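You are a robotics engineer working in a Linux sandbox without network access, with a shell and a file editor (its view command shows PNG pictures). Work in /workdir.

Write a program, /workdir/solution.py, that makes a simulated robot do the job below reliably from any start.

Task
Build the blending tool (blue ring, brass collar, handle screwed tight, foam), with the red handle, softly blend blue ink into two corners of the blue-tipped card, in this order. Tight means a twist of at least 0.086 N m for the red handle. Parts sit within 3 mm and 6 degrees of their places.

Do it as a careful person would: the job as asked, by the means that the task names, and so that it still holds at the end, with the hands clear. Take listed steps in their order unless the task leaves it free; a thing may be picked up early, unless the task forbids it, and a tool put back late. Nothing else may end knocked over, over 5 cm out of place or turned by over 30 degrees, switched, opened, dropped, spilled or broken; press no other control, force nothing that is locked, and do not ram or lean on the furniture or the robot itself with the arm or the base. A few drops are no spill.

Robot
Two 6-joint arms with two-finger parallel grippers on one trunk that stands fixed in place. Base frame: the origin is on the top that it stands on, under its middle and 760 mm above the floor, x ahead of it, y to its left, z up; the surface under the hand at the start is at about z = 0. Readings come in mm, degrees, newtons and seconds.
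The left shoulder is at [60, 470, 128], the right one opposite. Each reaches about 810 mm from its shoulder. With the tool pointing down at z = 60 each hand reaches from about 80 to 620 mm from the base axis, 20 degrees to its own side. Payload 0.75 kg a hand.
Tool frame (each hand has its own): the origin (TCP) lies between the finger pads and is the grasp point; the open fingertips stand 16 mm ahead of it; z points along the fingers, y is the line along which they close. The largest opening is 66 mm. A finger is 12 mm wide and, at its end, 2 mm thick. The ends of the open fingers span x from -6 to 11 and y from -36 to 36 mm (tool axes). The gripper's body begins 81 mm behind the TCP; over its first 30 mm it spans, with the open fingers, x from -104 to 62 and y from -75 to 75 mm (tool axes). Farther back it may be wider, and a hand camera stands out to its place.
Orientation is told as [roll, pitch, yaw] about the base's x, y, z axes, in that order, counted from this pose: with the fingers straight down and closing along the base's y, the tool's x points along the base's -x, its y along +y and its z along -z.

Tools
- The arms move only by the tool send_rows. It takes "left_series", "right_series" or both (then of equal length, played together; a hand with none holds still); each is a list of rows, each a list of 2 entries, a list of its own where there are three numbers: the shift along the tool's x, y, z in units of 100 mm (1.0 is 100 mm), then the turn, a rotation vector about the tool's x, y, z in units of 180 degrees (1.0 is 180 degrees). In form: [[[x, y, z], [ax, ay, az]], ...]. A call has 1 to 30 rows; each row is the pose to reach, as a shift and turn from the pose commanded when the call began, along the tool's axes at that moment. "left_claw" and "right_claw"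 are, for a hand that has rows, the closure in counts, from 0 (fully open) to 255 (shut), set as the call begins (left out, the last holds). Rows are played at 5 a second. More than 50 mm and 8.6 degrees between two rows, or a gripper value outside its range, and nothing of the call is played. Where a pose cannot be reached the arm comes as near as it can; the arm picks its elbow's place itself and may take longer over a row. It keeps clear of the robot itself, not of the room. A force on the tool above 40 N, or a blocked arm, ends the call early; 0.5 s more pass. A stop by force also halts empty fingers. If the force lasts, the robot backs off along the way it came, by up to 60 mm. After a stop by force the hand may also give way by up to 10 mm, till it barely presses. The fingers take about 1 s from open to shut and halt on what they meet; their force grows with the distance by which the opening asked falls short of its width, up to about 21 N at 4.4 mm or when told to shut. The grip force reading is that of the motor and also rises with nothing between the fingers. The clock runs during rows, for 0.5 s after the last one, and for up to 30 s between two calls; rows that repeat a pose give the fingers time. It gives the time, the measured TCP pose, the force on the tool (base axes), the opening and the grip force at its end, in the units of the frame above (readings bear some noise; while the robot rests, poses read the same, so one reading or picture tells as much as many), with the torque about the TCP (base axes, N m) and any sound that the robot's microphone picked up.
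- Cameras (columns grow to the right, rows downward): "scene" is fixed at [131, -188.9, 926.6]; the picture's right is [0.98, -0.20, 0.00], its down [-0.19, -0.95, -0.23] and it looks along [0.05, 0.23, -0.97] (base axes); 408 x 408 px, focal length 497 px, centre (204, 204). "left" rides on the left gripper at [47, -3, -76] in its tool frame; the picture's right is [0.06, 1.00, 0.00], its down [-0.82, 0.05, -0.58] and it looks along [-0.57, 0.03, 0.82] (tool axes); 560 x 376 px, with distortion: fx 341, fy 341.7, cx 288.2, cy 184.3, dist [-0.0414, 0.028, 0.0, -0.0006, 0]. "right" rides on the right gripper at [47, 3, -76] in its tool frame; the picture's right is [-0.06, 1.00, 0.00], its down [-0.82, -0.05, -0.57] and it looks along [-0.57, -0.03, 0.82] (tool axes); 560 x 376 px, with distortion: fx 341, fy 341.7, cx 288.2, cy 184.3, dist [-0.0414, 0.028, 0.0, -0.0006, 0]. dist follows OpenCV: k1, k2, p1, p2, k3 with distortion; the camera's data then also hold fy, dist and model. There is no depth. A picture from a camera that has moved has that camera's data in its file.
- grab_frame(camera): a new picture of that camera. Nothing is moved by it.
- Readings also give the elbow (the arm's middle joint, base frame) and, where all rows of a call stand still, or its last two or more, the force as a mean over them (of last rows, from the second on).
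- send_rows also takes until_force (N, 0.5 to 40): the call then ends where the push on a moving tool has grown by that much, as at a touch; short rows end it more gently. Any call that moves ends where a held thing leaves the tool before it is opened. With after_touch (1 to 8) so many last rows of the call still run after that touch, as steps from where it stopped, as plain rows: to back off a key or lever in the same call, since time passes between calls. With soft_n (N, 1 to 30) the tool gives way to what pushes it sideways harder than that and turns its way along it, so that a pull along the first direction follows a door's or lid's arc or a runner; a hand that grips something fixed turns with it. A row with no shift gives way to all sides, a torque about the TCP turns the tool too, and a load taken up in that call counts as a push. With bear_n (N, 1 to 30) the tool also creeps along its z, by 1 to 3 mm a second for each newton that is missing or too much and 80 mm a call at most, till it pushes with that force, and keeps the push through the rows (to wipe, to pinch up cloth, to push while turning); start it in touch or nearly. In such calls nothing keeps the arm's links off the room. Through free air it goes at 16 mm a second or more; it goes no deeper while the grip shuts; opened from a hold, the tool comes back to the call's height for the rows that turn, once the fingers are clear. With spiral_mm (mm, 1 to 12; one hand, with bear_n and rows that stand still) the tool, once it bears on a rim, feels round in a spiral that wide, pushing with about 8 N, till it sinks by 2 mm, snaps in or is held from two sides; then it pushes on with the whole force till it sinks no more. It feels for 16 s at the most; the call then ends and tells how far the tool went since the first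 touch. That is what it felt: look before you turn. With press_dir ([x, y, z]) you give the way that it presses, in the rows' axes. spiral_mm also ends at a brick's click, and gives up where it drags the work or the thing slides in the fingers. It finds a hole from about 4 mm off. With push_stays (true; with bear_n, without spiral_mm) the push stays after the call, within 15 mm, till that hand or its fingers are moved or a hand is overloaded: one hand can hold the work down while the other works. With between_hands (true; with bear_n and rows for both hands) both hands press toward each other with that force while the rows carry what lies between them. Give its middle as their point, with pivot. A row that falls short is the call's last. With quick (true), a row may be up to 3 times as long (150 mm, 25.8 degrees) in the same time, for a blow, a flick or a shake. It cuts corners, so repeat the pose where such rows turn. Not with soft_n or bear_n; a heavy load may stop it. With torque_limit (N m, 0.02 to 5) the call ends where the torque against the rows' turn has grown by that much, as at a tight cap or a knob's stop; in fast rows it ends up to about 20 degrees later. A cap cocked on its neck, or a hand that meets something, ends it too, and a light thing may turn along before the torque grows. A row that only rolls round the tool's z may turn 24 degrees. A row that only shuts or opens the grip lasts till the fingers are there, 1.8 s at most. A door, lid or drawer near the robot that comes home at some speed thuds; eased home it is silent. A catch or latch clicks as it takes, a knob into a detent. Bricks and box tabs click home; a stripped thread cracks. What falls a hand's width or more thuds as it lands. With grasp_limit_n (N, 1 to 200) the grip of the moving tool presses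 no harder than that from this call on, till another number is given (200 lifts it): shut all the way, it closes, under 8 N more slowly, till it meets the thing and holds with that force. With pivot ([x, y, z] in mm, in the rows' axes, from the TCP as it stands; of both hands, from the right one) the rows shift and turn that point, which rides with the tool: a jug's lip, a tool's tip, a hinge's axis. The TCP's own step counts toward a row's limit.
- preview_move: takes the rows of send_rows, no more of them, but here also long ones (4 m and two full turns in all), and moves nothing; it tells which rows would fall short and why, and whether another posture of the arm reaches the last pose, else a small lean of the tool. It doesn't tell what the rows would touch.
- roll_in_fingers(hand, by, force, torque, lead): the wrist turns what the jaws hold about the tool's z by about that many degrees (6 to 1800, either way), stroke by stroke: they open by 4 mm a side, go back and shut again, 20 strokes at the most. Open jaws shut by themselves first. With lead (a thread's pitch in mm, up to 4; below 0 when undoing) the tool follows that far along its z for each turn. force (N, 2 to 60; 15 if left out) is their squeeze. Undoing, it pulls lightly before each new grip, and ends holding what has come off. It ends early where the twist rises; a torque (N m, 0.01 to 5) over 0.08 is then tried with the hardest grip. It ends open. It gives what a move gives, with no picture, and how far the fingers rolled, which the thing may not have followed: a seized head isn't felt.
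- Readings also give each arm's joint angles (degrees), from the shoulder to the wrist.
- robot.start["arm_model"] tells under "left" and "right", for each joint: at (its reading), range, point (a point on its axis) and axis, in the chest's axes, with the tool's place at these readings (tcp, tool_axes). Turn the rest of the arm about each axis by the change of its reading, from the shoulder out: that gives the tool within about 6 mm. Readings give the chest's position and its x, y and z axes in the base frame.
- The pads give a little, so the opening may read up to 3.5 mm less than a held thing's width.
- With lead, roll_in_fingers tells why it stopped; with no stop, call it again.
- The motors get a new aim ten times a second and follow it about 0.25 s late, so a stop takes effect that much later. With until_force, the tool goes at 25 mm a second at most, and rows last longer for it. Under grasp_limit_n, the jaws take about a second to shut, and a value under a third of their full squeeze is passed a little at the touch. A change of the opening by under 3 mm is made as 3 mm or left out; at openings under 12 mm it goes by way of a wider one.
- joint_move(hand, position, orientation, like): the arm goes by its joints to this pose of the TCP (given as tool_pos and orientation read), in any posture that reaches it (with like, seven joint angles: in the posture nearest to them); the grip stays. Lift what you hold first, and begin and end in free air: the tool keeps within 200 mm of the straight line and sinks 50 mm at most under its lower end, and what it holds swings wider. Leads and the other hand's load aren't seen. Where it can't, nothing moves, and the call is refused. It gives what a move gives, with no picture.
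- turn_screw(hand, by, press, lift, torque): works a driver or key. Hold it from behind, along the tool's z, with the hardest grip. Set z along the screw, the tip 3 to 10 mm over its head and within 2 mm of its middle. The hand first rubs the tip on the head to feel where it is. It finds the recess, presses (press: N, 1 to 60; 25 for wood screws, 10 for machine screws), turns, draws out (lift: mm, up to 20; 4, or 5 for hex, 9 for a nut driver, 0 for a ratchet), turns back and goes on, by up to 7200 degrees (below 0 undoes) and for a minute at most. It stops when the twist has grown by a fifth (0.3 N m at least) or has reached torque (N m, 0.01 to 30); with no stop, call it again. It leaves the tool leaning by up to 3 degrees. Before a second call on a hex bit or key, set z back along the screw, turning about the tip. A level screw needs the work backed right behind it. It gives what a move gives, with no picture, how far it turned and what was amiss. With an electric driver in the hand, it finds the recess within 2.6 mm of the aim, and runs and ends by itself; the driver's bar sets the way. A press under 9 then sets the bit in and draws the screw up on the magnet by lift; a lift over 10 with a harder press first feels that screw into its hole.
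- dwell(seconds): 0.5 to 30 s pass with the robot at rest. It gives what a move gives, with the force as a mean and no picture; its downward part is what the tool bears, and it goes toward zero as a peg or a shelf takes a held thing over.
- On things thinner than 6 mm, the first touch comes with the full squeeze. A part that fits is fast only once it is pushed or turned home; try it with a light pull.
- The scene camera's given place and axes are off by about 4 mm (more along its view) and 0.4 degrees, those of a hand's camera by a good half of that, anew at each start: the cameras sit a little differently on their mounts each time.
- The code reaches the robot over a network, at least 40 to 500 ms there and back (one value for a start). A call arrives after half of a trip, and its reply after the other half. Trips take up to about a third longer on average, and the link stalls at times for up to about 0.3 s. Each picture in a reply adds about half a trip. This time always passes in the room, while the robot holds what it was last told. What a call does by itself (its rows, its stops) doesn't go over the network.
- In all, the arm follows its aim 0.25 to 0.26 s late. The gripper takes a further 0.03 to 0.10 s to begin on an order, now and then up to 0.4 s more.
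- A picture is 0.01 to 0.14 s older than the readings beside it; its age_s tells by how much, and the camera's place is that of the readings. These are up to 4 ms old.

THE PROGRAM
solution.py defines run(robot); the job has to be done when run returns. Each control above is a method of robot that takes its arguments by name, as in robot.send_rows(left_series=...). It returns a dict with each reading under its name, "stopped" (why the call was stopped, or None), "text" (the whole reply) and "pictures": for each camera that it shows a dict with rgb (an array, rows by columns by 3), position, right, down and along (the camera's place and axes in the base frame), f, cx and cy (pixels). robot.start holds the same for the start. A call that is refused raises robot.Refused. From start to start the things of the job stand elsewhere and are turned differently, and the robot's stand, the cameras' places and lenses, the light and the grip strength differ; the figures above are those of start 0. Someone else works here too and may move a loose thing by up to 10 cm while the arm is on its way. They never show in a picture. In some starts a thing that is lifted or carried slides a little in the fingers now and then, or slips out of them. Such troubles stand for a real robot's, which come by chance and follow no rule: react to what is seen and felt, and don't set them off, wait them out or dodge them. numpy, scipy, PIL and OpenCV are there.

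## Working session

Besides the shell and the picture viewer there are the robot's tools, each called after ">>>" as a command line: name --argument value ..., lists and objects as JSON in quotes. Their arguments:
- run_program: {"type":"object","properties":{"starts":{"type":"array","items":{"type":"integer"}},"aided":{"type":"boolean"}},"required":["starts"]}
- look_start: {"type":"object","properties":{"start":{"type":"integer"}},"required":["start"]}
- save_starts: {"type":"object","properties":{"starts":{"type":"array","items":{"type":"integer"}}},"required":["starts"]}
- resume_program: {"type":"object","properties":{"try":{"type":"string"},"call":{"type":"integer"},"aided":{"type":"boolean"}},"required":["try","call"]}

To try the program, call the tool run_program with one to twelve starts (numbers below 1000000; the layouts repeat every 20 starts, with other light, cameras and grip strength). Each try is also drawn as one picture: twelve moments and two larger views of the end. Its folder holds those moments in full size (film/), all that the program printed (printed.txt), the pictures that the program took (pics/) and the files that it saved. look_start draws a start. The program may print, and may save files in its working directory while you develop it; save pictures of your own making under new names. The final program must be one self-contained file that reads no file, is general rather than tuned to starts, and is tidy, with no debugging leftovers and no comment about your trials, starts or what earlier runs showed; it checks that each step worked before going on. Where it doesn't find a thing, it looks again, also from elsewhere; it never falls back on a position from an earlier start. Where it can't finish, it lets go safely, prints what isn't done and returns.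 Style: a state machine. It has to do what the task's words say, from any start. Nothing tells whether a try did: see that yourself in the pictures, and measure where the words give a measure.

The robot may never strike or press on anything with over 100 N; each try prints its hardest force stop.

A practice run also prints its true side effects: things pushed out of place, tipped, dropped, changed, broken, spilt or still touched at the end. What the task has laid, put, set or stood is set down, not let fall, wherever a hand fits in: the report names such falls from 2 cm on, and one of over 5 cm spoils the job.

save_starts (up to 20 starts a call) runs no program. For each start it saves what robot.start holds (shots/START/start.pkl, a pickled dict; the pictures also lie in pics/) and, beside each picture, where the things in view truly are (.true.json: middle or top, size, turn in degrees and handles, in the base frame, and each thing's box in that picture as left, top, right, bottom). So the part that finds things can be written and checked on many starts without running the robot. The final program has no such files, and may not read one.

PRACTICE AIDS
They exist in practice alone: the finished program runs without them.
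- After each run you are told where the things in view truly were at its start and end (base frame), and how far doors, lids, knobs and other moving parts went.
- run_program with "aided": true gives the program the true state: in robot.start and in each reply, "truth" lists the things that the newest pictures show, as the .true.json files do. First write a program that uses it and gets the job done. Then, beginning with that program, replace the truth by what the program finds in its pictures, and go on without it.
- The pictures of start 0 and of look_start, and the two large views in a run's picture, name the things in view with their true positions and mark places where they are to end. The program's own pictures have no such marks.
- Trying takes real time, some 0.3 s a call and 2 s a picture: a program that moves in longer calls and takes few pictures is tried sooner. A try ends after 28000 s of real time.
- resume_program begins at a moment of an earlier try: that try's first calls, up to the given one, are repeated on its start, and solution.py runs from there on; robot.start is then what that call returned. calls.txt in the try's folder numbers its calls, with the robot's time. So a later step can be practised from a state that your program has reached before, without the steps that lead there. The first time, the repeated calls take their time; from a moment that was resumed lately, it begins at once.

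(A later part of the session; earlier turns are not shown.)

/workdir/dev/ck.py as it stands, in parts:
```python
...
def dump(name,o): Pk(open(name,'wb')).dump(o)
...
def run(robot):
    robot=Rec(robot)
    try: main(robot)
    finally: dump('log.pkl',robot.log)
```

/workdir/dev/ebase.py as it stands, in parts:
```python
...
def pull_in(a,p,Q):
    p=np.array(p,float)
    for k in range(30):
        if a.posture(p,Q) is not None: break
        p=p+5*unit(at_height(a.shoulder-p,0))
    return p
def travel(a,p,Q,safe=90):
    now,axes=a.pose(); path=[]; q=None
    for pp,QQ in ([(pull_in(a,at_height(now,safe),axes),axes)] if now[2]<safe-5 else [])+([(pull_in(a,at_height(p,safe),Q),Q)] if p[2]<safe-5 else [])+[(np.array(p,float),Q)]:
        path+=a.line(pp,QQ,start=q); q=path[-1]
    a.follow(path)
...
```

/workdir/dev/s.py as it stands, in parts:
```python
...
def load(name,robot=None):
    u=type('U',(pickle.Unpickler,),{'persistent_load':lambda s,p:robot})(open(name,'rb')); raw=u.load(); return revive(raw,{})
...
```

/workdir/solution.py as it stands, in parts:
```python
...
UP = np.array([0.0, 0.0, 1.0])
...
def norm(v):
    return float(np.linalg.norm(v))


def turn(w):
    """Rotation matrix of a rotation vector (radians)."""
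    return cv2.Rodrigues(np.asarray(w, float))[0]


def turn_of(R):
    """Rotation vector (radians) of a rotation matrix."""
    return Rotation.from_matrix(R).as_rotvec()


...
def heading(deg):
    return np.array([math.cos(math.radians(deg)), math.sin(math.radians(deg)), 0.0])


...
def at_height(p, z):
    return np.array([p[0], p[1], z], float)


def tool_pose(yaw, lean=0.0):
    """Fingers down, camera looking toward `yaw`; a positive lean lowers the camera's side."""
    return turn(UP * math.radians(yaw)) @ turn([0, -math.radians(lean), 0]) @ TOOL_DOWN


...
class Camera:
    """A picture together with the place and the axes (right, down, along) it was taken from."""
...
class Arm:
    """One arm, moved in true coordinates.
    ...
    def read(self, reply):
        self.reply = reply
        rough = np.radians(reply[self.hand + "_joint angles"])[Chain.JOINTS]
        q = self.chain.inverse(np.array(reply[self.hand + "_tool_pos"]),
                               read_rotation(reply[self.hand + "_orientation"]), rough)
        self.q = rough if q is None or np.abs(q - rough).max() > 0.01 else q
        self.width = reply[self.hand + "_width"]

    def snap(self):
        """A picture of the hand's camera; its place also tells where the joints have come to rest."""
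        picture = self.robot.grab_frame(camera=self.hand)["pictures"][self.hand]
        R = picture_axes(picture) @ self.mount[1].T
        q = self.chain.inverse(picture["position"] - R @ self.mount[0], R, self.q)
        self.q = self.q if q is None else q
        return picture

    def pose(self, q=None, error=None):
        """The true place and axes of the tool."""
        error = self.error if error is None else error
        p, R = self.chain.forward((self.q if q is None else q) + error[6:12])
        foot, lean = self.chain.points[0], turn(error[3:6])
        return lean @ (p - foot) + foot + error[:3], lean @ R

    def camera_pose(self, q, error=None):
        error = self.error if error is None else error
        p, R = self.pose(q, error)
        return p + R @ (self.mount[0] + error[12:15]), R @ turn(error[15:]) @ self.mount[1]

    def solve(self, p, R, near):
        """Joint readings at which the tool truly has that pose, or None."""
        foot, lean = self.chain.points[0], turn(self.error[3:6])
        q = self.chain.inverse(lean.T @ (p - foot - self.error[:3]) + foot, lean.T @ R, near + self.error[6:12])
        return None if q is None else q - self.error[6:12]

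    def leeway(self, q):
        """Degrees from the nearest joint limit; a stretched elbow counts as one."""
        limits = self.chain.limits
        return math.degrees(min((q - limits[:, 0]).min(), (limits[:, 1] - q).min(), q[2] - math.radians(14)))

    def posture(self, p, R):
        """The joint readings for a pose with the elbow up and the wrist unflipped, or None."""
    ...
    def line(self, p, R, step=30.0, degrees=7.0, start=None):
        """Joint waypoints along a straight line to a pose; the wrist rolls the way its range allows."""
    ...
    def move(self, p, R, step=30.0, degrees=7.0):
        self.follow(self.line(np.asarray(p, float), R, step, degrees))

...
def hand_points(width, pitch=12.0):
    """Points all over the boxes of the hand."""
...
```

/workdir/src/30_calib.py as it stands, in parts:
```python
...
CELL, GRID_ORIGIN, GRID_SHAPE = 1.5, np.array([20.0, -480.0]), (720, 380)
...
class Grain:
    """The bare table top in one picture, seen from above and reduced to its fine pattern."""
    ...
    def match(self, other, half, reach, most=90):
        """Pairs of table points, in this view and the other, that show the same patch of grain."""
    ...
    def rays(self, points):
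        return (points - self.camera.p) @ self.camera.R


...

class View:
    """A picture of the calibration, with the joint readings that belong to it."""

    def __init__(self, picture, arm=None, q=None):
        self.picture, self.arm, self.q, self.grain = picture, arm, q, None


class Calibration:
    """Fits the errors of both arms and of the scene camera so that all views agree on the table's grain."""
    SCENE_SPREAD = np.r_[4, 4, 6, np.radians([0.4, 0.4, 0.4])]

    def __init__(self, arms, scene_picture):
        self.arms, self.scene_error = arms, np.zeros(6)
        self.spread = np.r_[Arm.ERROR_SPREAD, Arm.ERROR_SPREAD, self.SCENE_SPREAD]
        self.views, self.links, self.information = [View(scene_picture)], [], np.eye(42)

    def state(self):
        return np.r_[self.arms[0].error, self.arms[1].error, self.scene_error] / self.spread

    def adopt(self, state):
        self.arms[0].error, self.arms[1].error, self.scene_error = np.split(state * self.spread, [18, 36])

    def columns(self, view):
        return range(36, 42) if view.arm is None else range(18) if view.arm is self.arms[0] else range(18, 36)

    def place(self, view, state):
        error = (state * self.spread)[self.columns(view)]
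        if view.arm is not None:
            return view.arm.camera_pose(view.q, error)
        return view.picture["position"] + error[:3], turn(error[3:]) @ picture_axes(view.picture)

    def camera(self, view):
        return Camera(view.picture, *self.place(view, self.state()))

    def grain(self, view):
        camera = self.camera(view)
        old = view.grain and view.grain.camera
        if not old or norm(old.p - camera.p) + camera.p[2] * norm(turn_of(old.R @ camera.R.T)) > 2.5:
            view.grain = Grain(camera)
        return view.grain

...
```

View /workdir/tmp/b.png

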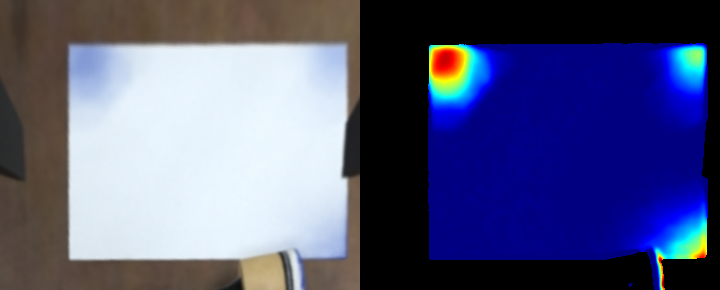

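```bash
cd /workdir
python - <<'E'
import cv2,json,numpy as np
rows=[]
for n in('blue ring','brass collar','wooden head','red handle','fresh foam disc'):
    row=[]
    for s in range(20):
        im=cv2.imread(f'shots/{s}/pics/000_scene.png'); T={t['name']:t for t in json.load(open(f'shots/{s}/pics/000_scene.true.json'))['things']}
        c=np.zeros((32,32,3),np.uint8)
        if n in T:
            b=[v for k,v in T[n].items() if 'box' in k][0]; c=cv2.getRectSubPix(im,(32,32),((b[0]+b[2])/2,(b[1]+b[3])/2))
        row.append(cv2.resize(c,None,fx=2,fy=2,interpolation=cv2.INTER_CUBIC))
    rows.append(np.hstack(row))
top=np.vstack(rows); sc=np.hstack([cv2.imread(f'shots/{s}/pics/000_scene.png') for s in(4,11,17)]); b=np.zeros((408,1280,3),np.uint8); b[:,:1224]=sc
cv2.imwrite('tmp/b.png',np.vstack([top,b]))
E
```

```text
(no output)
```

View /workdir/tmp/b.png

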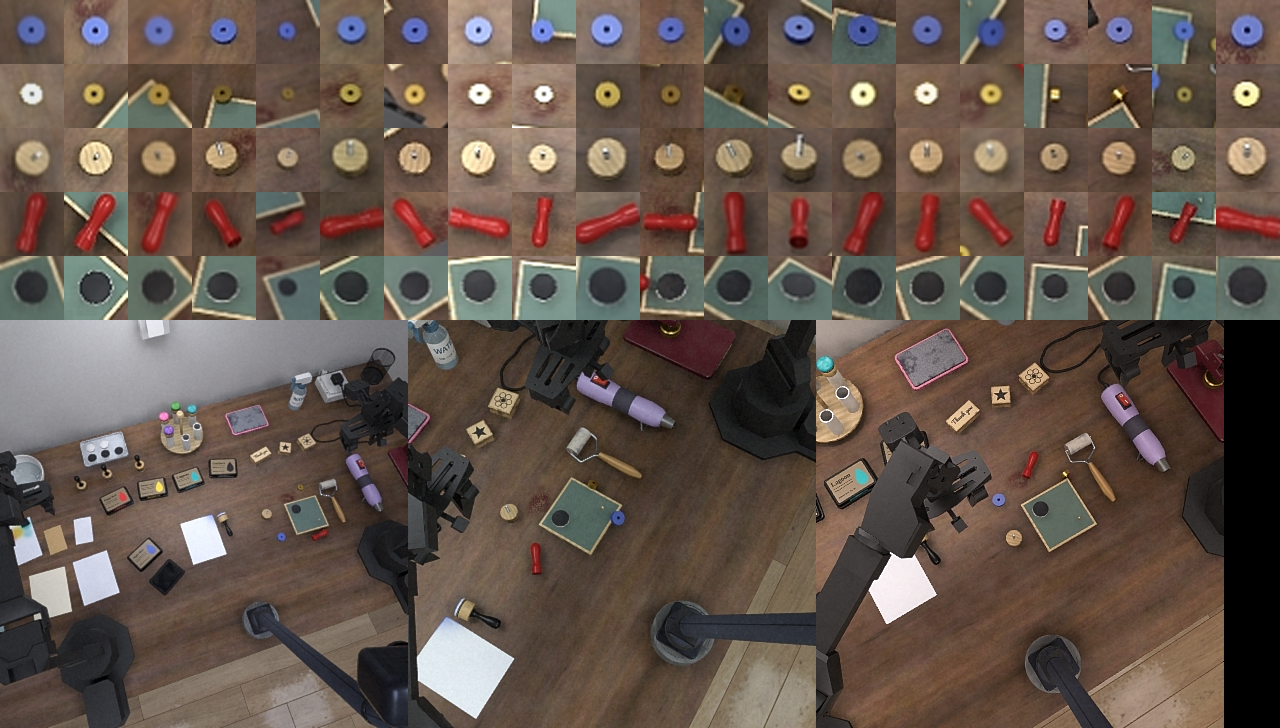

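```bash
cd /workdir && python - <<'E'
import pickle,numpy as np
for s in range(20):
    d=pickle.load(open(f'shots/{s}/start.pkl','rb')); p=d['pictures']['right']
    print(s,np.round(d['left_tool_pos']),np.round(d['left_orientation']),np.round(d['right_tool_pos']),np.round(d['right_orientation']),np.round(d['chest position']),p['rgb'].shape,round(p['f']),np.round(d['arm_model']['left']['point'][1]))
E
cp src/30_calib.py tmp/30_calib_old.py
python - <<'E'
s=open('src/30_calib.py').read(); s=s[:s.index('class View:')]
s+='''class View:
    """A picture of the calibration, with the joint readings that belong to it."""

    def __init__(self, picture, arm, q):
        self.picture, self.arm, self.q, self.grain = picture, arm, q, None


class Calibration:
    """Fits the errors of both arms so that all views agree on the table's grain."""
    SPREAD = np.r_[Arm.ERROR_SPREAD, Arm.ERROR_SPREAD]
    SIZE = len(SPREAD)

    def __init__(self, arms):
        self.arms, self.views, self.links, self.information = arms, [], [], np.eye(self.SIZE)

    def state(self):
        return np.r_[self.arms[0].error, self.arms[1].error] / self.SPREAD

    def adopt(self, state):
        self.arms[0].error, self.arms[1].error = np.split(state * self.SPREAD, 2)

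    def columns(self, view):
        return np.split(np.arange(self.SIZE), 2)[self.arms.index(view.arm)]

    def place(self, view, state):
        return view.arm.camera_pose(view.q, (state * self.SPREAD)[self.columns(view)])

    def grain(self, view):
        camera = Camera(view.picture, *view.arm.camera_pose(view.q))
        old = view.grain and view.grain.camera
        if not old or norm(old.p - camera.p) + camera.p[2] * norm(turn_of(old.R @ camera.R.T)) > 2.5:
            view.grain = Grain(camera)
        return view.grain

    def sensitivities(self, views):
        """Each view's place and axes, and how they change with the state."""
        state, found = self.state(), {}
        for view in views:
            p, R = self.place(view, state)
            change = np.zeros((6, self.SIZE))
            for k in self.columns(view):
                p1, R1 = self.place(view, state + 1e-3 * np.eye(self.SIZE)[k])
                D = R1 @ R.T
                change[:, k] = np.r_[p1 - p, D[2, 1], D[0, 2], D[1, 0]] * 1e3
            found[view] = p, R, change
        return found

    @staticmethod
    def ground(rays, p, R, change):
        """Where rays meet the table, and how that changes with the state."""
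        d = rays @ R.T
        d *= -p[2] / d[:, 2:]
        slide = np.eye(3)[:2] - (d[:, :2] / d[:, 2:])[:, :, None] * UP
        swing = np.cross(np.eye(3)[None], d[:, None]).transpose(0, 2, 1)
        return (p + d)[:, :2], slide @ change[:3] + slide @ swing @ change[3:]

    def gaps(self, link, places):
        (a, Ja), (b, Jb) = (self.ground(rays, *places[view]) for view, rays in link)
        return a - b, Ja - Jb

    def fit(self, tolerance, rounds=3):
        for _ in range(rounds):
            places = self.sensitivities(self.views)
            H, g = np.eye(self.SIZE), self.state()
            for link in self.links:
                gap, J = self.gaps(link, places)
                weight = np.repeat((1 + (gap ** 2).sum(1) / tolerance ** 2) ** -2.0, 2) * min(1.5, 75 / len(gap))
                J = J.reshape(-1, self.SIZE)
                H, g = H + J.T @ (J * weight[:, None]), g + J.T @ (weight * gap.ravel())
            self.adopt(self.state() - np.linalg.solve(H, g))
            self.information = H

    def consensus(self, links, places):
        """Shift the state to where most of these rough matches agree."""
        gap, J = (np.concatenate(part) for part in zip(*(self.gaps(link, places) for link in links)))
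        spread = np.linalg.inv(self.information)
        rng, best = np.random.default_rng(0), (-1e9, None)
        for _ in range(500):
            chosen = rng.choice(len(gap), 3, replace=False)
            A = J[chosen].reshape(6, self.SIZE)
            step = -spread @ A.T @ np.linalg.solve(A @ spread @ A.T + 3 * np.eye(6), gap[chosen].ravel())
            score = np.exp(-((gap + J @ step) ** 2).sum(1) / 15).sum() - 0.05 * step @ self.information @ step
            if score > best[0]:
                best = score, step
        self.adopt(self.state() + best[1])

    def doubt(self, view, other):
        """By how many mm the table that two views share may still lie apart in them."""
        cells = np.argwhere(self.grain(view).bare * self.grain(other).bare)[::100, ::-1]
        points = np.c_[GRID_ORIGIN + CELL * cells, np.zeros(len(cells))]
        link = [(v, v.grain.rays(points)) for v in (view, other)]
        J = self.gaps(link, self.sensitivities([view, other]))[1].reshape(-1, self.SIZE)
        return math.sqrt((J.T * np.linalg.solve(self.information, J.T)).sum(0).mean())

    def link(self, view, others):
        """Match a view with the others that it overlaps most; tells whether enough matches agree."""
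        overlap = {other: (self.grain(view).bare * self.grain(other).bare).sum() for other in others}
        partners = [other for other in sorted(others, key=overlap.get)[:-4:-1] if overlap[other] > 1500]
        if not partners:
            return False
        doubt, kept, before = self.doubt(view, partners[0]), self.links, (self.state(), self.information)
        for half, reach, tolerance in [(16, 30, 5.0)] * (doubt > 2.5) + [(14, 9, 2.0)] * (doubt > 0.6) + [(12, 4, 0.9)]:
            matches = [(other, self.grain(view).match(self.grain(other), half, reach)) for other in partners]
            links = [((view, view.grain.rays(pairs[:, 0])), (other, other.grain.rays(pairs[:, 1])))
                     for other, pairs in matches if len(pairs) >= 6]
            if not links:
                break
            if reach > 4:
                self.consensus(links, self.sensitivities(partners + [view]))
            self.links = kept + links
            self.fit(tolerance)
        places = self.sensitivities(partners + [view])
        gaps = np.concatenate([np.linalg.norm(self.gaps(link, places)[0], axis=1) for link in links] + [[]])
        if (gaps < 1.2).sum() >= max(12, 0.5 * len(gaps)):
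            return True
        self.links, self.information = kept, before[1]
        self.adopt(before[0])
        return False

    def own_views(self, arm):
        return [view for view in self.views if view.arm is arm]

    def add(self, view):
        """Take a view into the fit of its arm; tells whether it agrees with the earlier ones."""
        others = self.own_views(view.arm)
        self.views.append(view)
        if others and not self.link(view, others):
            self.views.pop()
        return view in self.views

    def join(self):
        """Bring both arms into one frame."""
        first, second = (self.own_views(arm) for arm in self.arms)
        return sum(self.link(view, second) for view in first[:4]) >= 2
'''
open('src/30_calib.py','w').write(s)
E
cat > dev/c1.py <<'E'

def look_pose(arm, point, R, distance, off_axis=22):
    way = R @ [-math.sin(math.radians(off_axis)), 0, math.cos(math.radians(off_axis))]
    return point - distance * way - R @ arm.mount[0]
POSES=[(0,-10,0,230),(30,0,0,220),(-45,-15,0,220),(105,-25,0,210),(-75,10,0,225),(20,-10,28,230),(-20,-10,-28,230),(0,25,0,260)]
def park(a): a.move([300,480*a.side,280],tool_pose(0))
def main(robot):
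    L,R=Arm(robot,'left'),Arm(robot,'right'); cal=Calibration([L,R]); park(L); D=dict(survey={},hover={},truth={})
    for a in(R,L):
        t=time.process_time(); ok=[]; S=[]
        for yaw,lean,tip,d in POSES:
            yaw*=-a.side; Q=turn(heading(yaw)*math.radians(tip))@tool_pose(yaw,lean)
            a.move(look_pose(a,np.array([270,15*a.side,0.]),Q,d),Q); ok.append(int(cal.add(View(a.snap(),a,a.q.copy()))))
        for x,y,yaw in ([(290,10,-85),(150,-135,0),(290,-290,90),(430,-135,180)] if a is R else [(290,50,80),(170,230,0),(280,400,-90)]):
            a.move([x,y,220],tool_pose(yaw,-10)); v=View(a.snap(),a,a.q.copy()); ok.append(int(cal.add(v))); S.append(v)
        print(a.hand,''.join(map(str,ok)),'%.0fs'%(time.process_time()-t),a.error[:3],np.degrees(a.error[3:12])); D['survey'][a.hand]=S
        if a is R:
            D['truth']=dict(robot.T)
            for name in('blue ring','brass collar','wooden head','red handle','fresh foam disc'):
                D['hover'][name]=[]
                for yaw in(90,0):
                    c=np.array(robot.T[name]['centre'],float); Q=tool_pose(yaw)
                    travel(a,pull_in(a,at_height(c,80),Q),Q,80); D['hover'][name].append(View(a.snap(),a,a.q.copy()))
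            a.move(a.pose()[0]+[0,0,80],a.pose()[1]); park(a)
    print('join',cal.join(),L.error[:3],R.error[:3]); D['end']=dict(robot.T); dump('data.pkl',(L,R,D))
E
cat src/*.py dev/ck.py dev/ebase.py dev/c1.py > solution.py; sed -i "s/finally: dump('log.pkl',robot.log)/finally: dump('log.pkl',robot.log)/" solution.py
```

```text
0 [354.  29. 215.] [1. 0. 0.] [ 320. -314.  332.] [-0.  0.  0.] [ -0.   0. 128.] (376, 560, 3) 341 [ 60. 470.   0.]
1 [396. 469. 234.] [0. 0. 0.] [ 313. -487.  238.] [-0.  0. -0.] [ -0.   0. 128.] (376, 560, 3) 341 [ 60. 470.   0.]
2 [397. 470. 279.] [0. 0. 0.] [ 344. -397.  283.] [-0.  0. -0.] [  0.   0. 128.] (376, 560, 3) 341 [ 60. 470.   0.]
3 [397. 471. 291.] [-0.  1.  0.] [ 305. -287.  295.] [-0.  0.  0.] [  0.  -0. 128.] (376, 560, 3) 341 [ 60. 470.   0.]
4 [396. 470. 258.] [-0.  1.  0.] [ 327. -364.  262.] [-0.  0.  0.] [ -0.  -0. 128.] (376, 560, 3) 341 [ 60. 470.   0.]
5 [290.  15. 214.] [ 1.  0. -0.] [ 363. -271.  217.] [-0.  0. -0.] [  0.  -0. 128.] (376, 560, 3) 341 [ 60. 470.   0.]
6 [352.  42. 214.] [ 1.  0. -0.] [ 313. -278.  306.] [-0.  0.  0.] [ -0.   0. 128.] (376, 560, 3) 341 [ 60. 470.   0.]
7 [286.  52. 268.] [ 1.  0. -0.] [ 344. -238.  217.] [-0.  0.  0.] [  0.  -0. 128.] (376, 560, 3) 341 [ 60. 470.   0.]
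8 [290.  21. 257.] [ 1.  0. -0.] [ 328. -260.  294.] [-0.  0. -0.] [ -0.   0. 128.] (376, 560, 3) 341 [ 60. 470.   0.]
9 [290.  16. 214.] [ 1.  0. -0.] [ 328. -259.  243.] [-0.  0.  0.] [  0.  -0. 128.] (376, 560, 3) 341 [ 60. 470.   0.]
10 [397. 470. 262.] [ 0.  1. -0.] [ 339. -374.  265.] [-0.  0. -0.] [ -0.   0. 128.] (376, 560, 3) 341 [ 60. 470.   0.]
11 [347.  72. 215.] [1. 0. 0.] [ 300. -188.  251.] [-0.  1.  0.] [  0.  -0. 128.] (376, 560, 3) 341 [ 60. 470.   0.]
12 [397. 470. 260.] [0. 0. 0.] [ 316. -442.  266.] [-0.  0.  0.] [  0.   0. 128.] (376, 560, 3) 341 [ 60. 470.   0.]
13 [350.  60. 214.] [1. 0. 0.] [ 252. -145.  215.] [-1.  0.  0.] [ -0.   0. 128.] (376, 560, 3) 341 [ 60. 470.   0.]
14 [290.  -5. 214.] [ 1.  0. -0.] [ 282. -310.  334.] [-0.  0.  0.] [  0.   0. 128.] (376, 560, 3) 341 [ 60. 470.   0.]
15 [353.  34. 214.] [ 1.  1. -0.] [ 310. -281.  296.] [-0.  0.  0.] [  0.   0. 128.] (376, 560, 3) 341 [ 60. 470.   0.]
16 [290.  -6. 215.] [ 1.  0. -0.] [ 295. -344.  309.] [-0.  0.  0.] [  0.  -0. 128.] (376, 560, 3) 341 [ 60. 470.   0.]
17 [289.  20. 215.] [ 1.  0. -0.] [ 291. -301.  348.] [-0.  0.  0.] [ -0.  -0. 128.] (376, 560, 3) 341 [ 60. 470.   0.]
18 [396. 470. 246.] [-0.  0. -0.] [ 295. -350.  251.] [0. 0. 0.] [  0.   0. 128.] (376, 560, 3) 341 [ 60. 470.   0.]
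19 [288.  40. 269.] [1. 0. 0.] [ 295. -197.  307.] [-0.  0.  0.] [  0.   0. 128.] (376, 560, 3) 341 [ 60. 470.   0.]
```

>>> run_program --starts '[24,31]' --aided true

```text
start 24: the program crashed; ended at 12 s after 7 calls; force stops 0; side effects: none; picture: runs/038_start24/film.png
truly, at the start (base frame, mm): wooden head middle [300.0, -142.0, 22.0], turned -148.0 degrees; blue ring middle [216.0, -159.0, 4.0], turned 146.0 degrees; brass collar middle [356.0, -286.0, 4.0], turned 115.0 degrees; fresh foam disc middle [287.0, -238.0, 12.0], turned -91.0 degrees; red handle middle [184.0, -278.0, 9.0], turned -176.0 degrees; white card with a blue corner middle [289.0, 77.0, 1.0], its own corners [[220.0, 131.0, 0.0], [219.0, 23.0, 0.0], [359.0, 22.0, 0.0], [359.0, 130.0, 0.0]], 100% lying open; rubber roller middle [334.0, -370.0, 16.0], turned to 1.8 degrees (shut 0.0, open 360.0); heat tool switch middle [355.0, -486.0, 55.0], turned to -12.0 degrees (shut -12.0, open 12.0); white gift tag blank middle [435.0, 430.0, 1.0], its own corners [[396.0, 461.0, 0.0], [390.0, 408.0, 0.0], [475.0, 399.0, 0.0], [480.0, 452.0, 0.0]], 100% lying open; kraft gift tag blank middle [432.0, 520.0, 1.0], its own corners [[387.0, 543.0, 0.0], [392.0, 489.0, 0.0], [477.0, 497.0, 0.0], [472.0, 550.0, 0.0]], 100% lying open; ink roller middle [267.0, -370.0, 7.0], turned -90.0 degrees; craft heat tool middle [296.0, -485.0, 25.0], turned -90.0 degrees; blending parts board middle [260.0, -264.0, 9.0], turned 89.0 degrees; blank white card middle [275.0, 425.0, 1.0], its own corners [[203.0, 475.0, 0.0], [208.0, 367.0, 0.0], [348.0, 375.0, 0.0], [342.0, 483.0, 0.0]], 100% lying open; cream card middle [270.0, 565.0, 1.0], its own corners [[202.0, 621.0, 0.0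], [198.0, 513.0, 0.0], [338.0, 509.0, 0.0], [342.0, 616.0, 0.0]], 100% lying open; spare blending tool middle [585.0, 400.0, 36.0], turned -90.0 degrees
truly, at the end (base frame, mm): wooden head middle [300.0, -142.0, 22.0], turned -148.0 degrees; blue ring middle [216.0, -159.0, 4.0], turned 146.0 degrees; fresh foam disc middle [287.0, -238.0, 12.0], turned -91.0 degrees; red handle middle [184.0, -278.0, 9.0], turned -176.0 degrees; white card with a blue corner middle [289.0, 77.0, 1.0], its own corners [[220.0, 131.0, 0.0], [219.0, 23.0, 0.0], [359.0, 22.0, 0.0], [359.0, 130.0, 0.0]], 100% lying open; blending tool for blue ink middle [303.0, -6.0, 13.0], turned -84.0 degrees; blue foam pad middle [342.0, -1.0, 19.0], turned -84.0 degrees; teal ink pad lid middle [500.0, 60.0, 12.0], turned -87.0 degrees; blue ink pad middle [208.0, 219.0, 8.0], turned -58.0 degrees; black ink pad lid middle [504.0, -65.0, 12.0], turned -106.0 degrees; teal ink pad middle [500.0, 60.0, 8.0], turned -87.0 degrees; black ink pad middle [504.0, -65.0, 8.0], turned -106.0 degrees; blending parts board middle [260.0, -264.0, 9.0], turned 89.0 degrees; blank white card middle [275.0, 425.0, 1.0], its own corners [[203.0, 475.0, 0.0], [208.0, 367.0, 0.0], [348.0, 375.0, 0.0], [342.0, 483.0, 0.0]], 100% lying open; cream card middle [270.0, 565.0, 1.0], its own corners [[202.0, 621.0, 0.0], [198.0, 513.0, 0.0], [338.0, 509.0, 0.0], [342.0, 616.0, 0.0]], 100% lying open; blue ink pad lid middle [297.0, 264.0, 7.0], turned -63.0 degrees
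truly, parts that move: rubber roller turns from 0 (shut) to 360 (open) degrees: 1.8 at the start, 1.8 to 1.8 on the way, 1.8 at the end; heat tool switch turns from -12 (shut) to 12 (open) degrees: -12 at the start, -12 to -12 on the way, -12 at the end
Traceback (most recent call last):
  File "solution.py", line 812, in run
    try: main(robot)
         ~~~~^^^^^^^
  File "solution.py", line 908, in main
    a.move(look_pose(a,np.array([270,15*a.side,0.]),Q,d),Q); ok.append(int(cal.add(View(a.snap(),a,a.q.copy()))))
    ~~~~~~^^^^^^^^^^^^^^^^^^^^^^^^^^^^^^^^^^^^^^^^^^^^^^^^^
  File "solution.py", line 308, in move
    self.follow(self.line(np.asarray(p, float), R, step, degrees))
                ~~~~~~~~~^^^^^^^^^^^^^^^^^^^^^^^^^^^^^^^^^^^^^^^^
  File "solution.py", line 250, in line
    raise Trouble(f"the {self.hand} hand cannot reach {np.round(p)}")
<run_path>.Trouble: the right hand cannot reach [266.   6. 120.]

start 31: the program crashed; ended at 14 s after 7 calls; force stops 0; side effects: none; picture: runs/038_start31/film.png
truly, at the start (base frame, mm): wooden head middle [367.0, -35.0, 22.0], turned -168.0 degrees; blue ring middle [195.0, -125.0, 10.0], turned -139.0 degrees; brass collar middle [267.0, -160.0, 9.0], turned 155.0 degrees; fresh foam disc middle [282.0, -72.0, 12.0], turned -90.0 degrees; red handle middle [281.0, 11.0, 9.0], turned 125.0 degrees; white card with a blue corner middle [289.0, 227.0, 1.0], its own corners [[220.0, 281.0, 0.0], [219.0, 173.0, 0.0], [359.0, 172.0, 0.0], [359.0, 280.0, 0.0]], 100% lying open; blue foam pad middle [342.0, 149.0, 19.0], turned -84.0 degrees; blending tool for blue ink middle [303.0, 144.0, 13.0], turned -84.0 degrees; rubber roller middle [335.0, -220.0, 16.0], turned to 1.8 degrees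 (shut 0.0, open 360.0); heat tool switch middle [355.0, -336.0, 55.0], turned to -12.0 degrees (shut -12.0, open 12.0); ink roller middle [267.0, -220.0, 7.0], turned -90.0 degrees; craft heat tool middle [296.0, -335.0, 25.0], turned -90.0 degrees; black ink pad lid middle [504.0, 85.0, 12.0], turned -106.0 degrees; black ink pad middle [504.0, 85.0, 8.0], turned -106.0 degrees; blending parts board middle [256.0, -98.0, 9.0], turned 90.0 degrees; rubber stamp middle [505.0, -50.0, 12.0], turned -76.0 degrees
truly, at the end (base frame, mm): wooden head middle [367.0, -35.0, 22.0], turned -168.0 degrees; blue ring middle [195.0, -125.0, 10.0], turned -139.0 degrees; brass collar middle [267.0, -160.0, 9.0], turned 155.0 degrees; fresh foam disc middle [282.0, -72.0, 12.0], turned -90.0 degrees; red handle middle [281.0, 11.0, 9.0], turned 125.0 degrees; white card with a blue corner middle [289.0, 227.0, 1.0], its own corners [[220.0, 281.0, 0.0], [219.0, 173.0, 0.0], [359.0, 172.0, 0.0], [359.0, 280.0, 0.0]], 100% lying open; blending parts board middle [256.0, -98.0, 9.0], turned 90.0 degrees; blending tool for blue ink middle [303.0, 144.0, 13.0], turned -84.0 degrees; blue foam pad middle [342.0, 149.0, 19.0], turned -84.0 degrees; ink roller middle [267.0, -220.0, 7.0], turned -90.0 degrees; rubber roller middle [335.0, -220.0, 16.0], turned to 1.8 degrees (shut 0.0, open 360.0); rubber stamp middle [505.0, -50.0, 12.0], turned -76.0 degrees; black ink pad lid middle [504.0, 85.0, 12.0], turned -106.0 degrees; blue ink pad lid middle [357.0, 406.0, 7.0], turned -62.0 degrees; black ink pad middle [504.0, 85.0, 8.0], turned -106.0 degrees; blue ink pad middle [270.0, 358.0, 8.0], turned -56.0 degrees
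truly, parts that move: rubber roller turns from 0 (shut) to 360 (open) degrees: 1.8 at the start, 1.8 to 1.8 on the way, 1.8 at the end; heat tool switch turns from -12 (shut) to 12 (open) degrees: -12 at the start, -12 to -12 on the way, -12 at the end
Traceback (most recent call last):
  File "solution.py", line 812, in run
    try: main(robot)
         ~~~~^^^^^^^
  File "solution.py", line 908, in main
    a.move(look_pose(a,np.array([270,15*a.side,0.]),Q,d),Q); ok.append(int(cal.add(View(a.snap(),a,a.q.copy()))))
    ~~~~~~^^^^^^^^^^^^^^^^^^^^^^^^^^^^^^^^^^^^^^^^^^^^^^^^^
  File "solution.py", line 308, in move
    self.follow(self.line(np.asarray(p, float), R, step, degrees))
                ~~~~~~~~~^^^^^^^^^^^^^^^^^^^^^^^^^^^^^^^^^^^^^^^^
  File "solution.py", line 250, in line
    raise Trouble(f"the {self.hand} hand cannot reach {np.round(p)}")
<run_path>.Trouble: the right hand cannot reach [267.   7. 120.]
```

```bash
cd /workdir && sed -i 's/(-75,10,0,225)/(-75,-15,0,210)/; s/(105,-25,0,210)/(105,5,0,225)/' dev/c1.py && cat src/*.py dev/ck.py dev/ebase.py dev/c1.py > solution.py && python - <<'E'
import pickle
exec(open('solution.py').read())
class Rb: start=pickle.load(open('shots/0/start.pkl','rb'))
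for a in(Arm(Rb,'right'),Arm(Rb,'left')):
    for yaw,lean,tip,d in POSES:
        yaw*=-a.side; Q=turn(heading(yaw)*math.radians(tip))@tool_pose(yaw,lean); p=look_pose(a,np.array([270,15*a.side,0.]),Q,d); q=a.posture(p,Q)
        print(a.hand,yaw,lean,tip,p,None if q is None else (np.degrees(q).round(),round(a.leeway(q))),(p+hand_points(66)@Q.T)[:,2].min().round())
    for x,y,yaw in ([(290,10,-85),(150,-135,0),(290,-290,90),(430,-135,180)] if a.side<0 else [(290,50,80),(170,230,0),(280,400,-90)]):
        q=a.posture(np.array([x,y,220.]),tool_pose(yaw,-10)); print(x,y,yaw,None if q is None else (np.degrees(q).round(),round(a.leeway(q))))
E
```

```text
right 0 -10 0 [255.37 -16.8  141.76] (array([63., 32., 61.,  9., 92., 63.]), 34) 125.0
right 30 0 0 [240.35 -34.2  127.8 ] (array([67., 24., 76.,  0., 80., 37.]), 46) 112.0
right -45 -15 0 [268.02 -15.56 132.57] (array([ 60.,  27.,  72.,  15.,  78., 102.]), 43) 116.0
right 105 5 0 [284.31 -61.43 128.69] (array([ 60.,  20.,  81.,   4.,  75., -46.]), 50) 112.0
right -75 -15 0 [268.32 -15.67 122.65] (array([ 61.,  22.,  81.,  11.,  66., 133.]), 42) 106.0
right 20 -10 28 [279.56 -84.04 124.32] (array([48., 16., 94., 32., 69., 14.]), 54) 92.0
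right -20 -10 -28 [278.47  51.05 126.02] None 94.0
right 0 25 0 [154.76 -16.8  128.19] (array([ 89.,  21.,  84., -26.,  76.,  95.]), 49) 109.0
290 10 -85 (array([ 62.,  32.,  45.,   5.,  94., 148.]), 27)
150 -135 0 (array([70., -0., 93.,  9., 91., 69.]), 35)
290 -290 90 (array([ 43.,  -8., 102.,  -7.,  94., -47.]), 32)
430 -135 180 (array([  45.,   24.,   59.,   -7.,   90., -136.]), 36)
left 0 -10 0 [256.32  18.67 141.23] (array([63., 32., 61.,  9., 92., 63.]), 34) 125.0
left -30 0 0 [242.17  35.3  127.44] (array([67., 24., 76.,  0., 80., 37.]), 46) 111.0
left 45 -15 0 [267.34  17.52 131.96] (array([ 60.,  26.,  73.,  15.,  78., 102.]), 44) 115.0
left -105 5 0 [285.83  59.93 128.42] (array([ 60.,  21.,  81.,   4.,  75., -46.]), 49) 112.0
left 75 -15 0 [266.75  17.03 122.03] (array([ 61.,  22.,  81.,  11.,  66., 133.]), 42) 105.0
left -20 -10 28 [235.58 -39.59 126.42] None 94.0
left 20 -10 -28 [233.36  75.67 122.98] (array([ 59.,   2., 113.,  23.,  41.,  63.]), 65) 91.0
left 0 25 0 [155.85  18.67 128.31] (array([ 89.,  21.,  84., -26.,  76.,  95.]), 49) 110.0
290 50 80 (array([ 59.,  19.,  67.,   7.,  87., 139.]), 36)
170 230 0 (array([ 59., -15., 108.,   9.,  92.,  59.]), 34)
280 400 -90 (array([ 25., -22., 114.,  -9.,  92., -65.]), 34)
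```

```bash
cd /workdir && sed -i 's/yaw\*=-a.side; Q=turn(heading(yaw)\*math.radians(tip))/yaw*=-a.side; Q=turn(heading(yaw)*math.radians(-a.side*tip))/; s/15\*a.side/60*a.side/; s/(-20,-10,-28,230)/(-20,-10,-25,225)/' dev/c1.py && cat src/*.py dev/ck.py dev/ebase.py dev/c1.py > solution.py && python - <<'E'
import pickle
exec(open('solution.py').read())
class Rb: start=pickle.load(open('shots/0/start.pkl','rb'))
for a in(Arm(Rb,'right'),Arm(Rb,'left')):
    for yaw,lean,tip,d in POSES:
        yaw*=-a.side; Q=turn(heading(yaw)*math.radians(-a.side*tip))@tool_pose(yaw,lean); p=look_pose(a,np.array([270,60*a.side,0.]),Q,d); q=a.posture(p,Q)
        print(None if q is None else round(a.leeway(q)),end=' ')
E
```

```text
39 50 51 54 46 57 None 54 39 50 51 54 46 57 None 54 
```

>>> run_program --starts '[24,31]' --aided true

```text
start 24: the program crashed; ended at 32 s after 15 calls; force stops 0; side effects: none; picture: runs/039_start24/film.png
truly, at the start (base frame, mm): wooden head middle [300.0, -142.0, 22.0], turned -148.0 degrees; blue ring middle [216.0, -159.0, 4.0], turned 146.0 degrees; brass collar middle [356.0, -286.0, 4.0], turned 115.0 degrees; fresh foam disc middle [287.0, -238.0, 12.0], turned -91.0 degrees; red handle middle [184.0, -278.0, 9.0], turned -176.0 degrees; white card with a blue corner middle [289.0, 77.0, 1.0], its own corners [[220.0, 131.0, 0.0], [219.0, 23.0, 0.0], [359.0, 22.0, 0.0], [359.0, 130.0, 0.0]], 100% lying open; rubber roller middle [334.0, -370.0, 16.0], turned to 1.8 degrees (shut 0.0, open 360.0); heat tool switch middle [355.0, -486.0, 55.0], turned to -12.0 degrees (shut -12.0, open 12.0); white gift tag blank middle [435.0, 430.0, 1.0], its own corners [[396.0, 461.0, 0.0], [390.0, 408.0, 0.0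], [475.0, 399.0, 0.0], [480.0, 452.0, 0.0]], 100% lying open; kraft gift tag blank middle [432.0, 520.0, 1.0], its own corners [[387.0, 543.0, 0.0], [392.0, 489.0, 0.0], [477.0, 497.0, 0.0], [472.0, 550.0, 0.0]], 100% lying open; ink roller middle [267.0, -370.0, 7.0], turned -90.0 degrees; craft heat tool middle [296.0, -485.0, 25.0], turned -90.0 degrees; blending parts board middle [260.0, -264.0, 9.0], turned 89.0 degrees; blank white card middle [275.0, 425.0, 1.0], its own corners [[203.0, 475.0, 0.0], [208.0, 367.0, 0.0], [348.0, 375.0, 0.0], [342.0, 483.0, 0.0]], 100% lying open; cream card middle [270.0, 565.0, 1.0], its own corners [[202.0, 621.0, 0.0], [198.0, 513.0, 0.0], [338.0, 509.0, 0.0], [342.0, 616.0, 0.0]], 100% lying open; spare blending tool middle [585.0, 400.0, 36.0], turned -90.0 degrees
truly, at the end (base frame, mm): wooden head middle [300.0, -142.0, 22.0], turned -148.0 degrees; blue ring middle [216.0, -159.0, 4.0], turned 146.0 degrees; fresh foam disc middle [287.0, -238.0, 12.0], turned -91.0 degrees; red handle middle [184.0, -278.0, 9.0], turned -176.0 degrees; white card with a blue corner middle [289.0, 77.0, 1.0], its own corners [[220.0, 131.0, 0.0], [219.0, 23.0, 0.0], [359.0, 22.0, 0.0], [359.0, 130.0, 0.0]], 100% lying open; blending tool for blue ink middle [303.0, -6.0, 13.0], turned -84.0 degrees; blue foam pad middle [342.0, -1.0, 19.0], turned -84.0 degrees; blending parts board middle [260.0, -264.0, 9.0], turned 89.0 degrees; black ink pad lid middle [504.0, -65.0, 12.0], turned -106.0 degrees; black ink pad middle [504.0, -65.0, 8.0], turned -106.0 degrees; rubber stamp middle [505.0, -200.0, 12.0], turned -76.0 degrees; rubber roller middle [334.0, -370.0, 16.0], turned to 1.8 degrees (shut 0.0, open 360.0); ink roller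 middle [267.0, -370.0, 7.0], turned -90.0 degrees; blank white card middle [275.0, 425.0, 1.0], its own corners [[203.0, 475.0, 0.0], [208.0, 367.0, 0.0], [348.0, 375.0, 0.0], [342.0, 483.0, 0.0]], 100% lying open; cream card middle [270.0, 565.0, 1.0], its own corners [[202.0, 621.0, 0.0], [198.0, 513.0, 0.0], [338.0, 509.0, 0.0], [342.0, 616.0, 0.0]], 100% lying open; star stamp middle [505.0, -290.0, 12.0], turned -117.0 degrees
truly, parts that move: rubber roller turns from 0 (shut) to 360 (open) degrees: 1.8 at the start, 1.8 to 1.8 on the way, 1.8 at the end; heat tool switch turns from -12 (shut) to 12 (open) degrees: -12 at the start, -12 to -12 on the way, -12 at the end
Traceback (most recent call last):
  File "solution.py", line 812, in run
    try: main(robot)
         ~~~~^^^^^^^
  File "solution.py", line 908, in main
    a.move(look_pose(a,np.array([270,60*a.side,0.]),Q,d),Q); ok.append(int(cal.add(View(a.snap(),a,a.q.copy()))))
    ~~~~~~^^^^^^^^^^^^^^^^^^^^^^^^^^^^^^^^^^^^^^^^^^^^^^^^^
  File "solution.py", line 308, in move
    self.follow(self.line(np.asarray(p, float), R, step, degrees))
                ~~~~~~~~~^^^^^^^^^^^^^^^^^^^^^^^^^^^^^^^^^^^^^^^^
  File "solution.py", line 250, in line
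    raise Trouble(f"the {self.hand} hand cannot reach {np.round(p)}")
<run_path>.Trouble: the right hand cannot reach [276.  -3. 125.]

start 31: the program crashed; ended at 33 s after 15 calls; force stops 0; side effects: none; picture: runs/039_start31/film.png
truly, at the start (base frame, mm): wooden head middle [367.0, -35.0, 22.0], turned -168.0 degrees; blue ring middle [195.0, -125.0, 10.0], turned -139.0 degrees; brass collar middle [267.0, -160.0, 9.0], turned 155.0 degrees; fresh foam disc middle [282.0, -72.0, 12.0], turned -90.0 degrees; red handle middle [281.0, 11.0, 9.0], turned 125.0 degrees; white card with a blue corner middle [289.0, 227.0, 1.0], its own corners [[220.0, 281.0, 0.0], [219.0, 173.0, 0.0], [359.0, 172.0, 0.0], [359.0, 280.0, 0.0]], 100% lying open; blue foam pad middle [342.0, 149.0, 19.0], turned -84.0 degrees; blending tool for blue ink middle [303.0, 144.0, 13.0], turned -84.0 degrees; rubber roller middle [335.0, -220.0, 16.0], turned to 1.8 degrees (shut 0.0, open 360.0); heat tool switch middle [355.0, -336.0, 55.0], turned to -12.0 degrees (shut -12.0, open 12.0); ink roller middle [267.0, -220.0, 7.0], turned -90.0 degrees; craft heat tool middle [296.0, -335.0, 25.0], turned -90.0 degrees; black ink pad lid middle [504.0, 85.0, 12.0], turned -106.0 degrees; black ink pad middle [504.0, 85.0, 8.0], turned -106.0 degrees; blending parts board middle [256.0, -98.0, 9.0], turned 90.0 degrees; rubber stamp middle [505.0, -50.0, 12.0], turned -76.0 degrees
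truly, at the end (base frame, mm): wooden head middle [367.0, -35.0, 22.0], turned -168.0 degrees; blue ring middle [195.0, -125.0, 10.0], turned -139.0 degrees; brass collar middle [267.0, -160.0, 9.0], turned 155.0 degrees; fresh foam disc middle [282.0, -72.0, 12.0], turned -90.0 degrees; red handle middle [281.0, 11.0, 9.0], turned 125.0 degrees; white card with a blue corner middle [289.0, 227.0, 1.0], its own corners [[220.0, 281.0, 0.0], [219.0, 173.0, 0.0], [359.0, 172.0, 0.0], [359.0, 280.0, 0.0]], 100% lying open; blending parts board middle [256.0, -98.0, 9.0], turned 90.0 degrees; ink roller middle [267.0, -220.0, 7.0], turned -90.0 degrees; rubber roller middle [335.0, -220.0, 16.0], turned to 1.8 degrees (shut 0.0, open 360.0); craft heat tool middle [296.0, -335.0, 25.0], turned -90.0 degrees; heat tool switch middle [355.0, -336.0, 55.0], turned to -12.0 degrees (shut -12.0, open 12.0); star stamp middle [505.0, -140.0, 12.0], turned -117.0 degrees; rubber stamp middle [505.0, -50.0, 12.0], turned -76.0 degrees; flower stamp middle [505.0, -220.0, 12.0], turned -80.0 degrees; blue ink pad lid middle [357.0, 406.0, 7.0], turned -62.0 degrees; blending tool for blue ink middle [303.0, 144.0, 13.0], turned -84.0 degrees
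truly, parts that move: rubber roller turns from 0 (shut) to 360 (open) degrees: 1.8 at the start, 1.8 to 1.8 on the way, 1.8 at the end; heat tool switch turns from -12 (shut) to 12 (open) degrees: -12 at the start, -12 to -12 on the way, -12 at the end
Traceback (most recent call last):
  File "solution.py", line 812, in run
    try: main(robot)
         ~~~~^^^^^^^
  File "solution.py", line 908, in main
    a.move(look_pose(a,np.array([270,60*a.side,0.]),Q,d),Q); ok.append(int(cal.add(View(a.snap(),a,a.q.copy()))))
    ~~~~~~^^^^^^^^^^^^^^^^^^^^^^^^^^^^^^^^^^^^^^^^^^^^^^^^^
  File "solution.py", line 308, in move
    self.follow(self.line(np.asarray(p, float), R, step, degrees))
                ~~~~~~~~~^^^^^^^^^^^^^^^^^^^^^^^^^^^^^^^^^^^^^^^^
  File "solution.py", line 250, in line
    raise Trouble(f"the {self.hand} hand cannot reach {np.round(p)}")
<run_path>.Trouble: the right hand cannot reach [277.  -4. 125.]
```

```bash
cd /workdir && sed -i 's/(20,-10,28,230),(-20,-10,-25,225)/(45,-10,28,230),(55,0,-28,240)/' dev/c1.py && cat src/*.py dev/ck.py dev/ebase.py dev/c1.py > solution.py && python - <<'E'
import pickle
exec(open('solution.py').read())
class Rb: start=pickle.load(open('shots/0/start.pkl','rb'))
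for a in(Arm(Rb,'right'),Arm(Rb,'left')):
    for yaw,lean,tip,d in POSES:
        yaw*=-a.side; Q=turn(heading(yaw)*math.radians(-a.side*tip))@tool_pose(yaw,lean); p=look_pose(a,np.array([270,60*a.side,0.]),Q,d); a.q=a.line(p,Q)[-1]
        print(round(a.leeway(a.q)),end=' ')
    for x,y,yaw in ([(290,10,-85),(150,-135,0),(290,-290,90),(430,-135,180)] if a.side<0 else [(290,50,80),(170,230,0),(280,400,-90)]):
        a.q=a.line(np.array([x,y,220.]),tool_pose(yaw,-10))[-1]; print(round(a.leeway(a.q)),end=' ')
E
```

```text
39 50 51 54 46 39 35 54 27 35 32 36 39 50 51 54 46 39 35 54 36 34 34 
```

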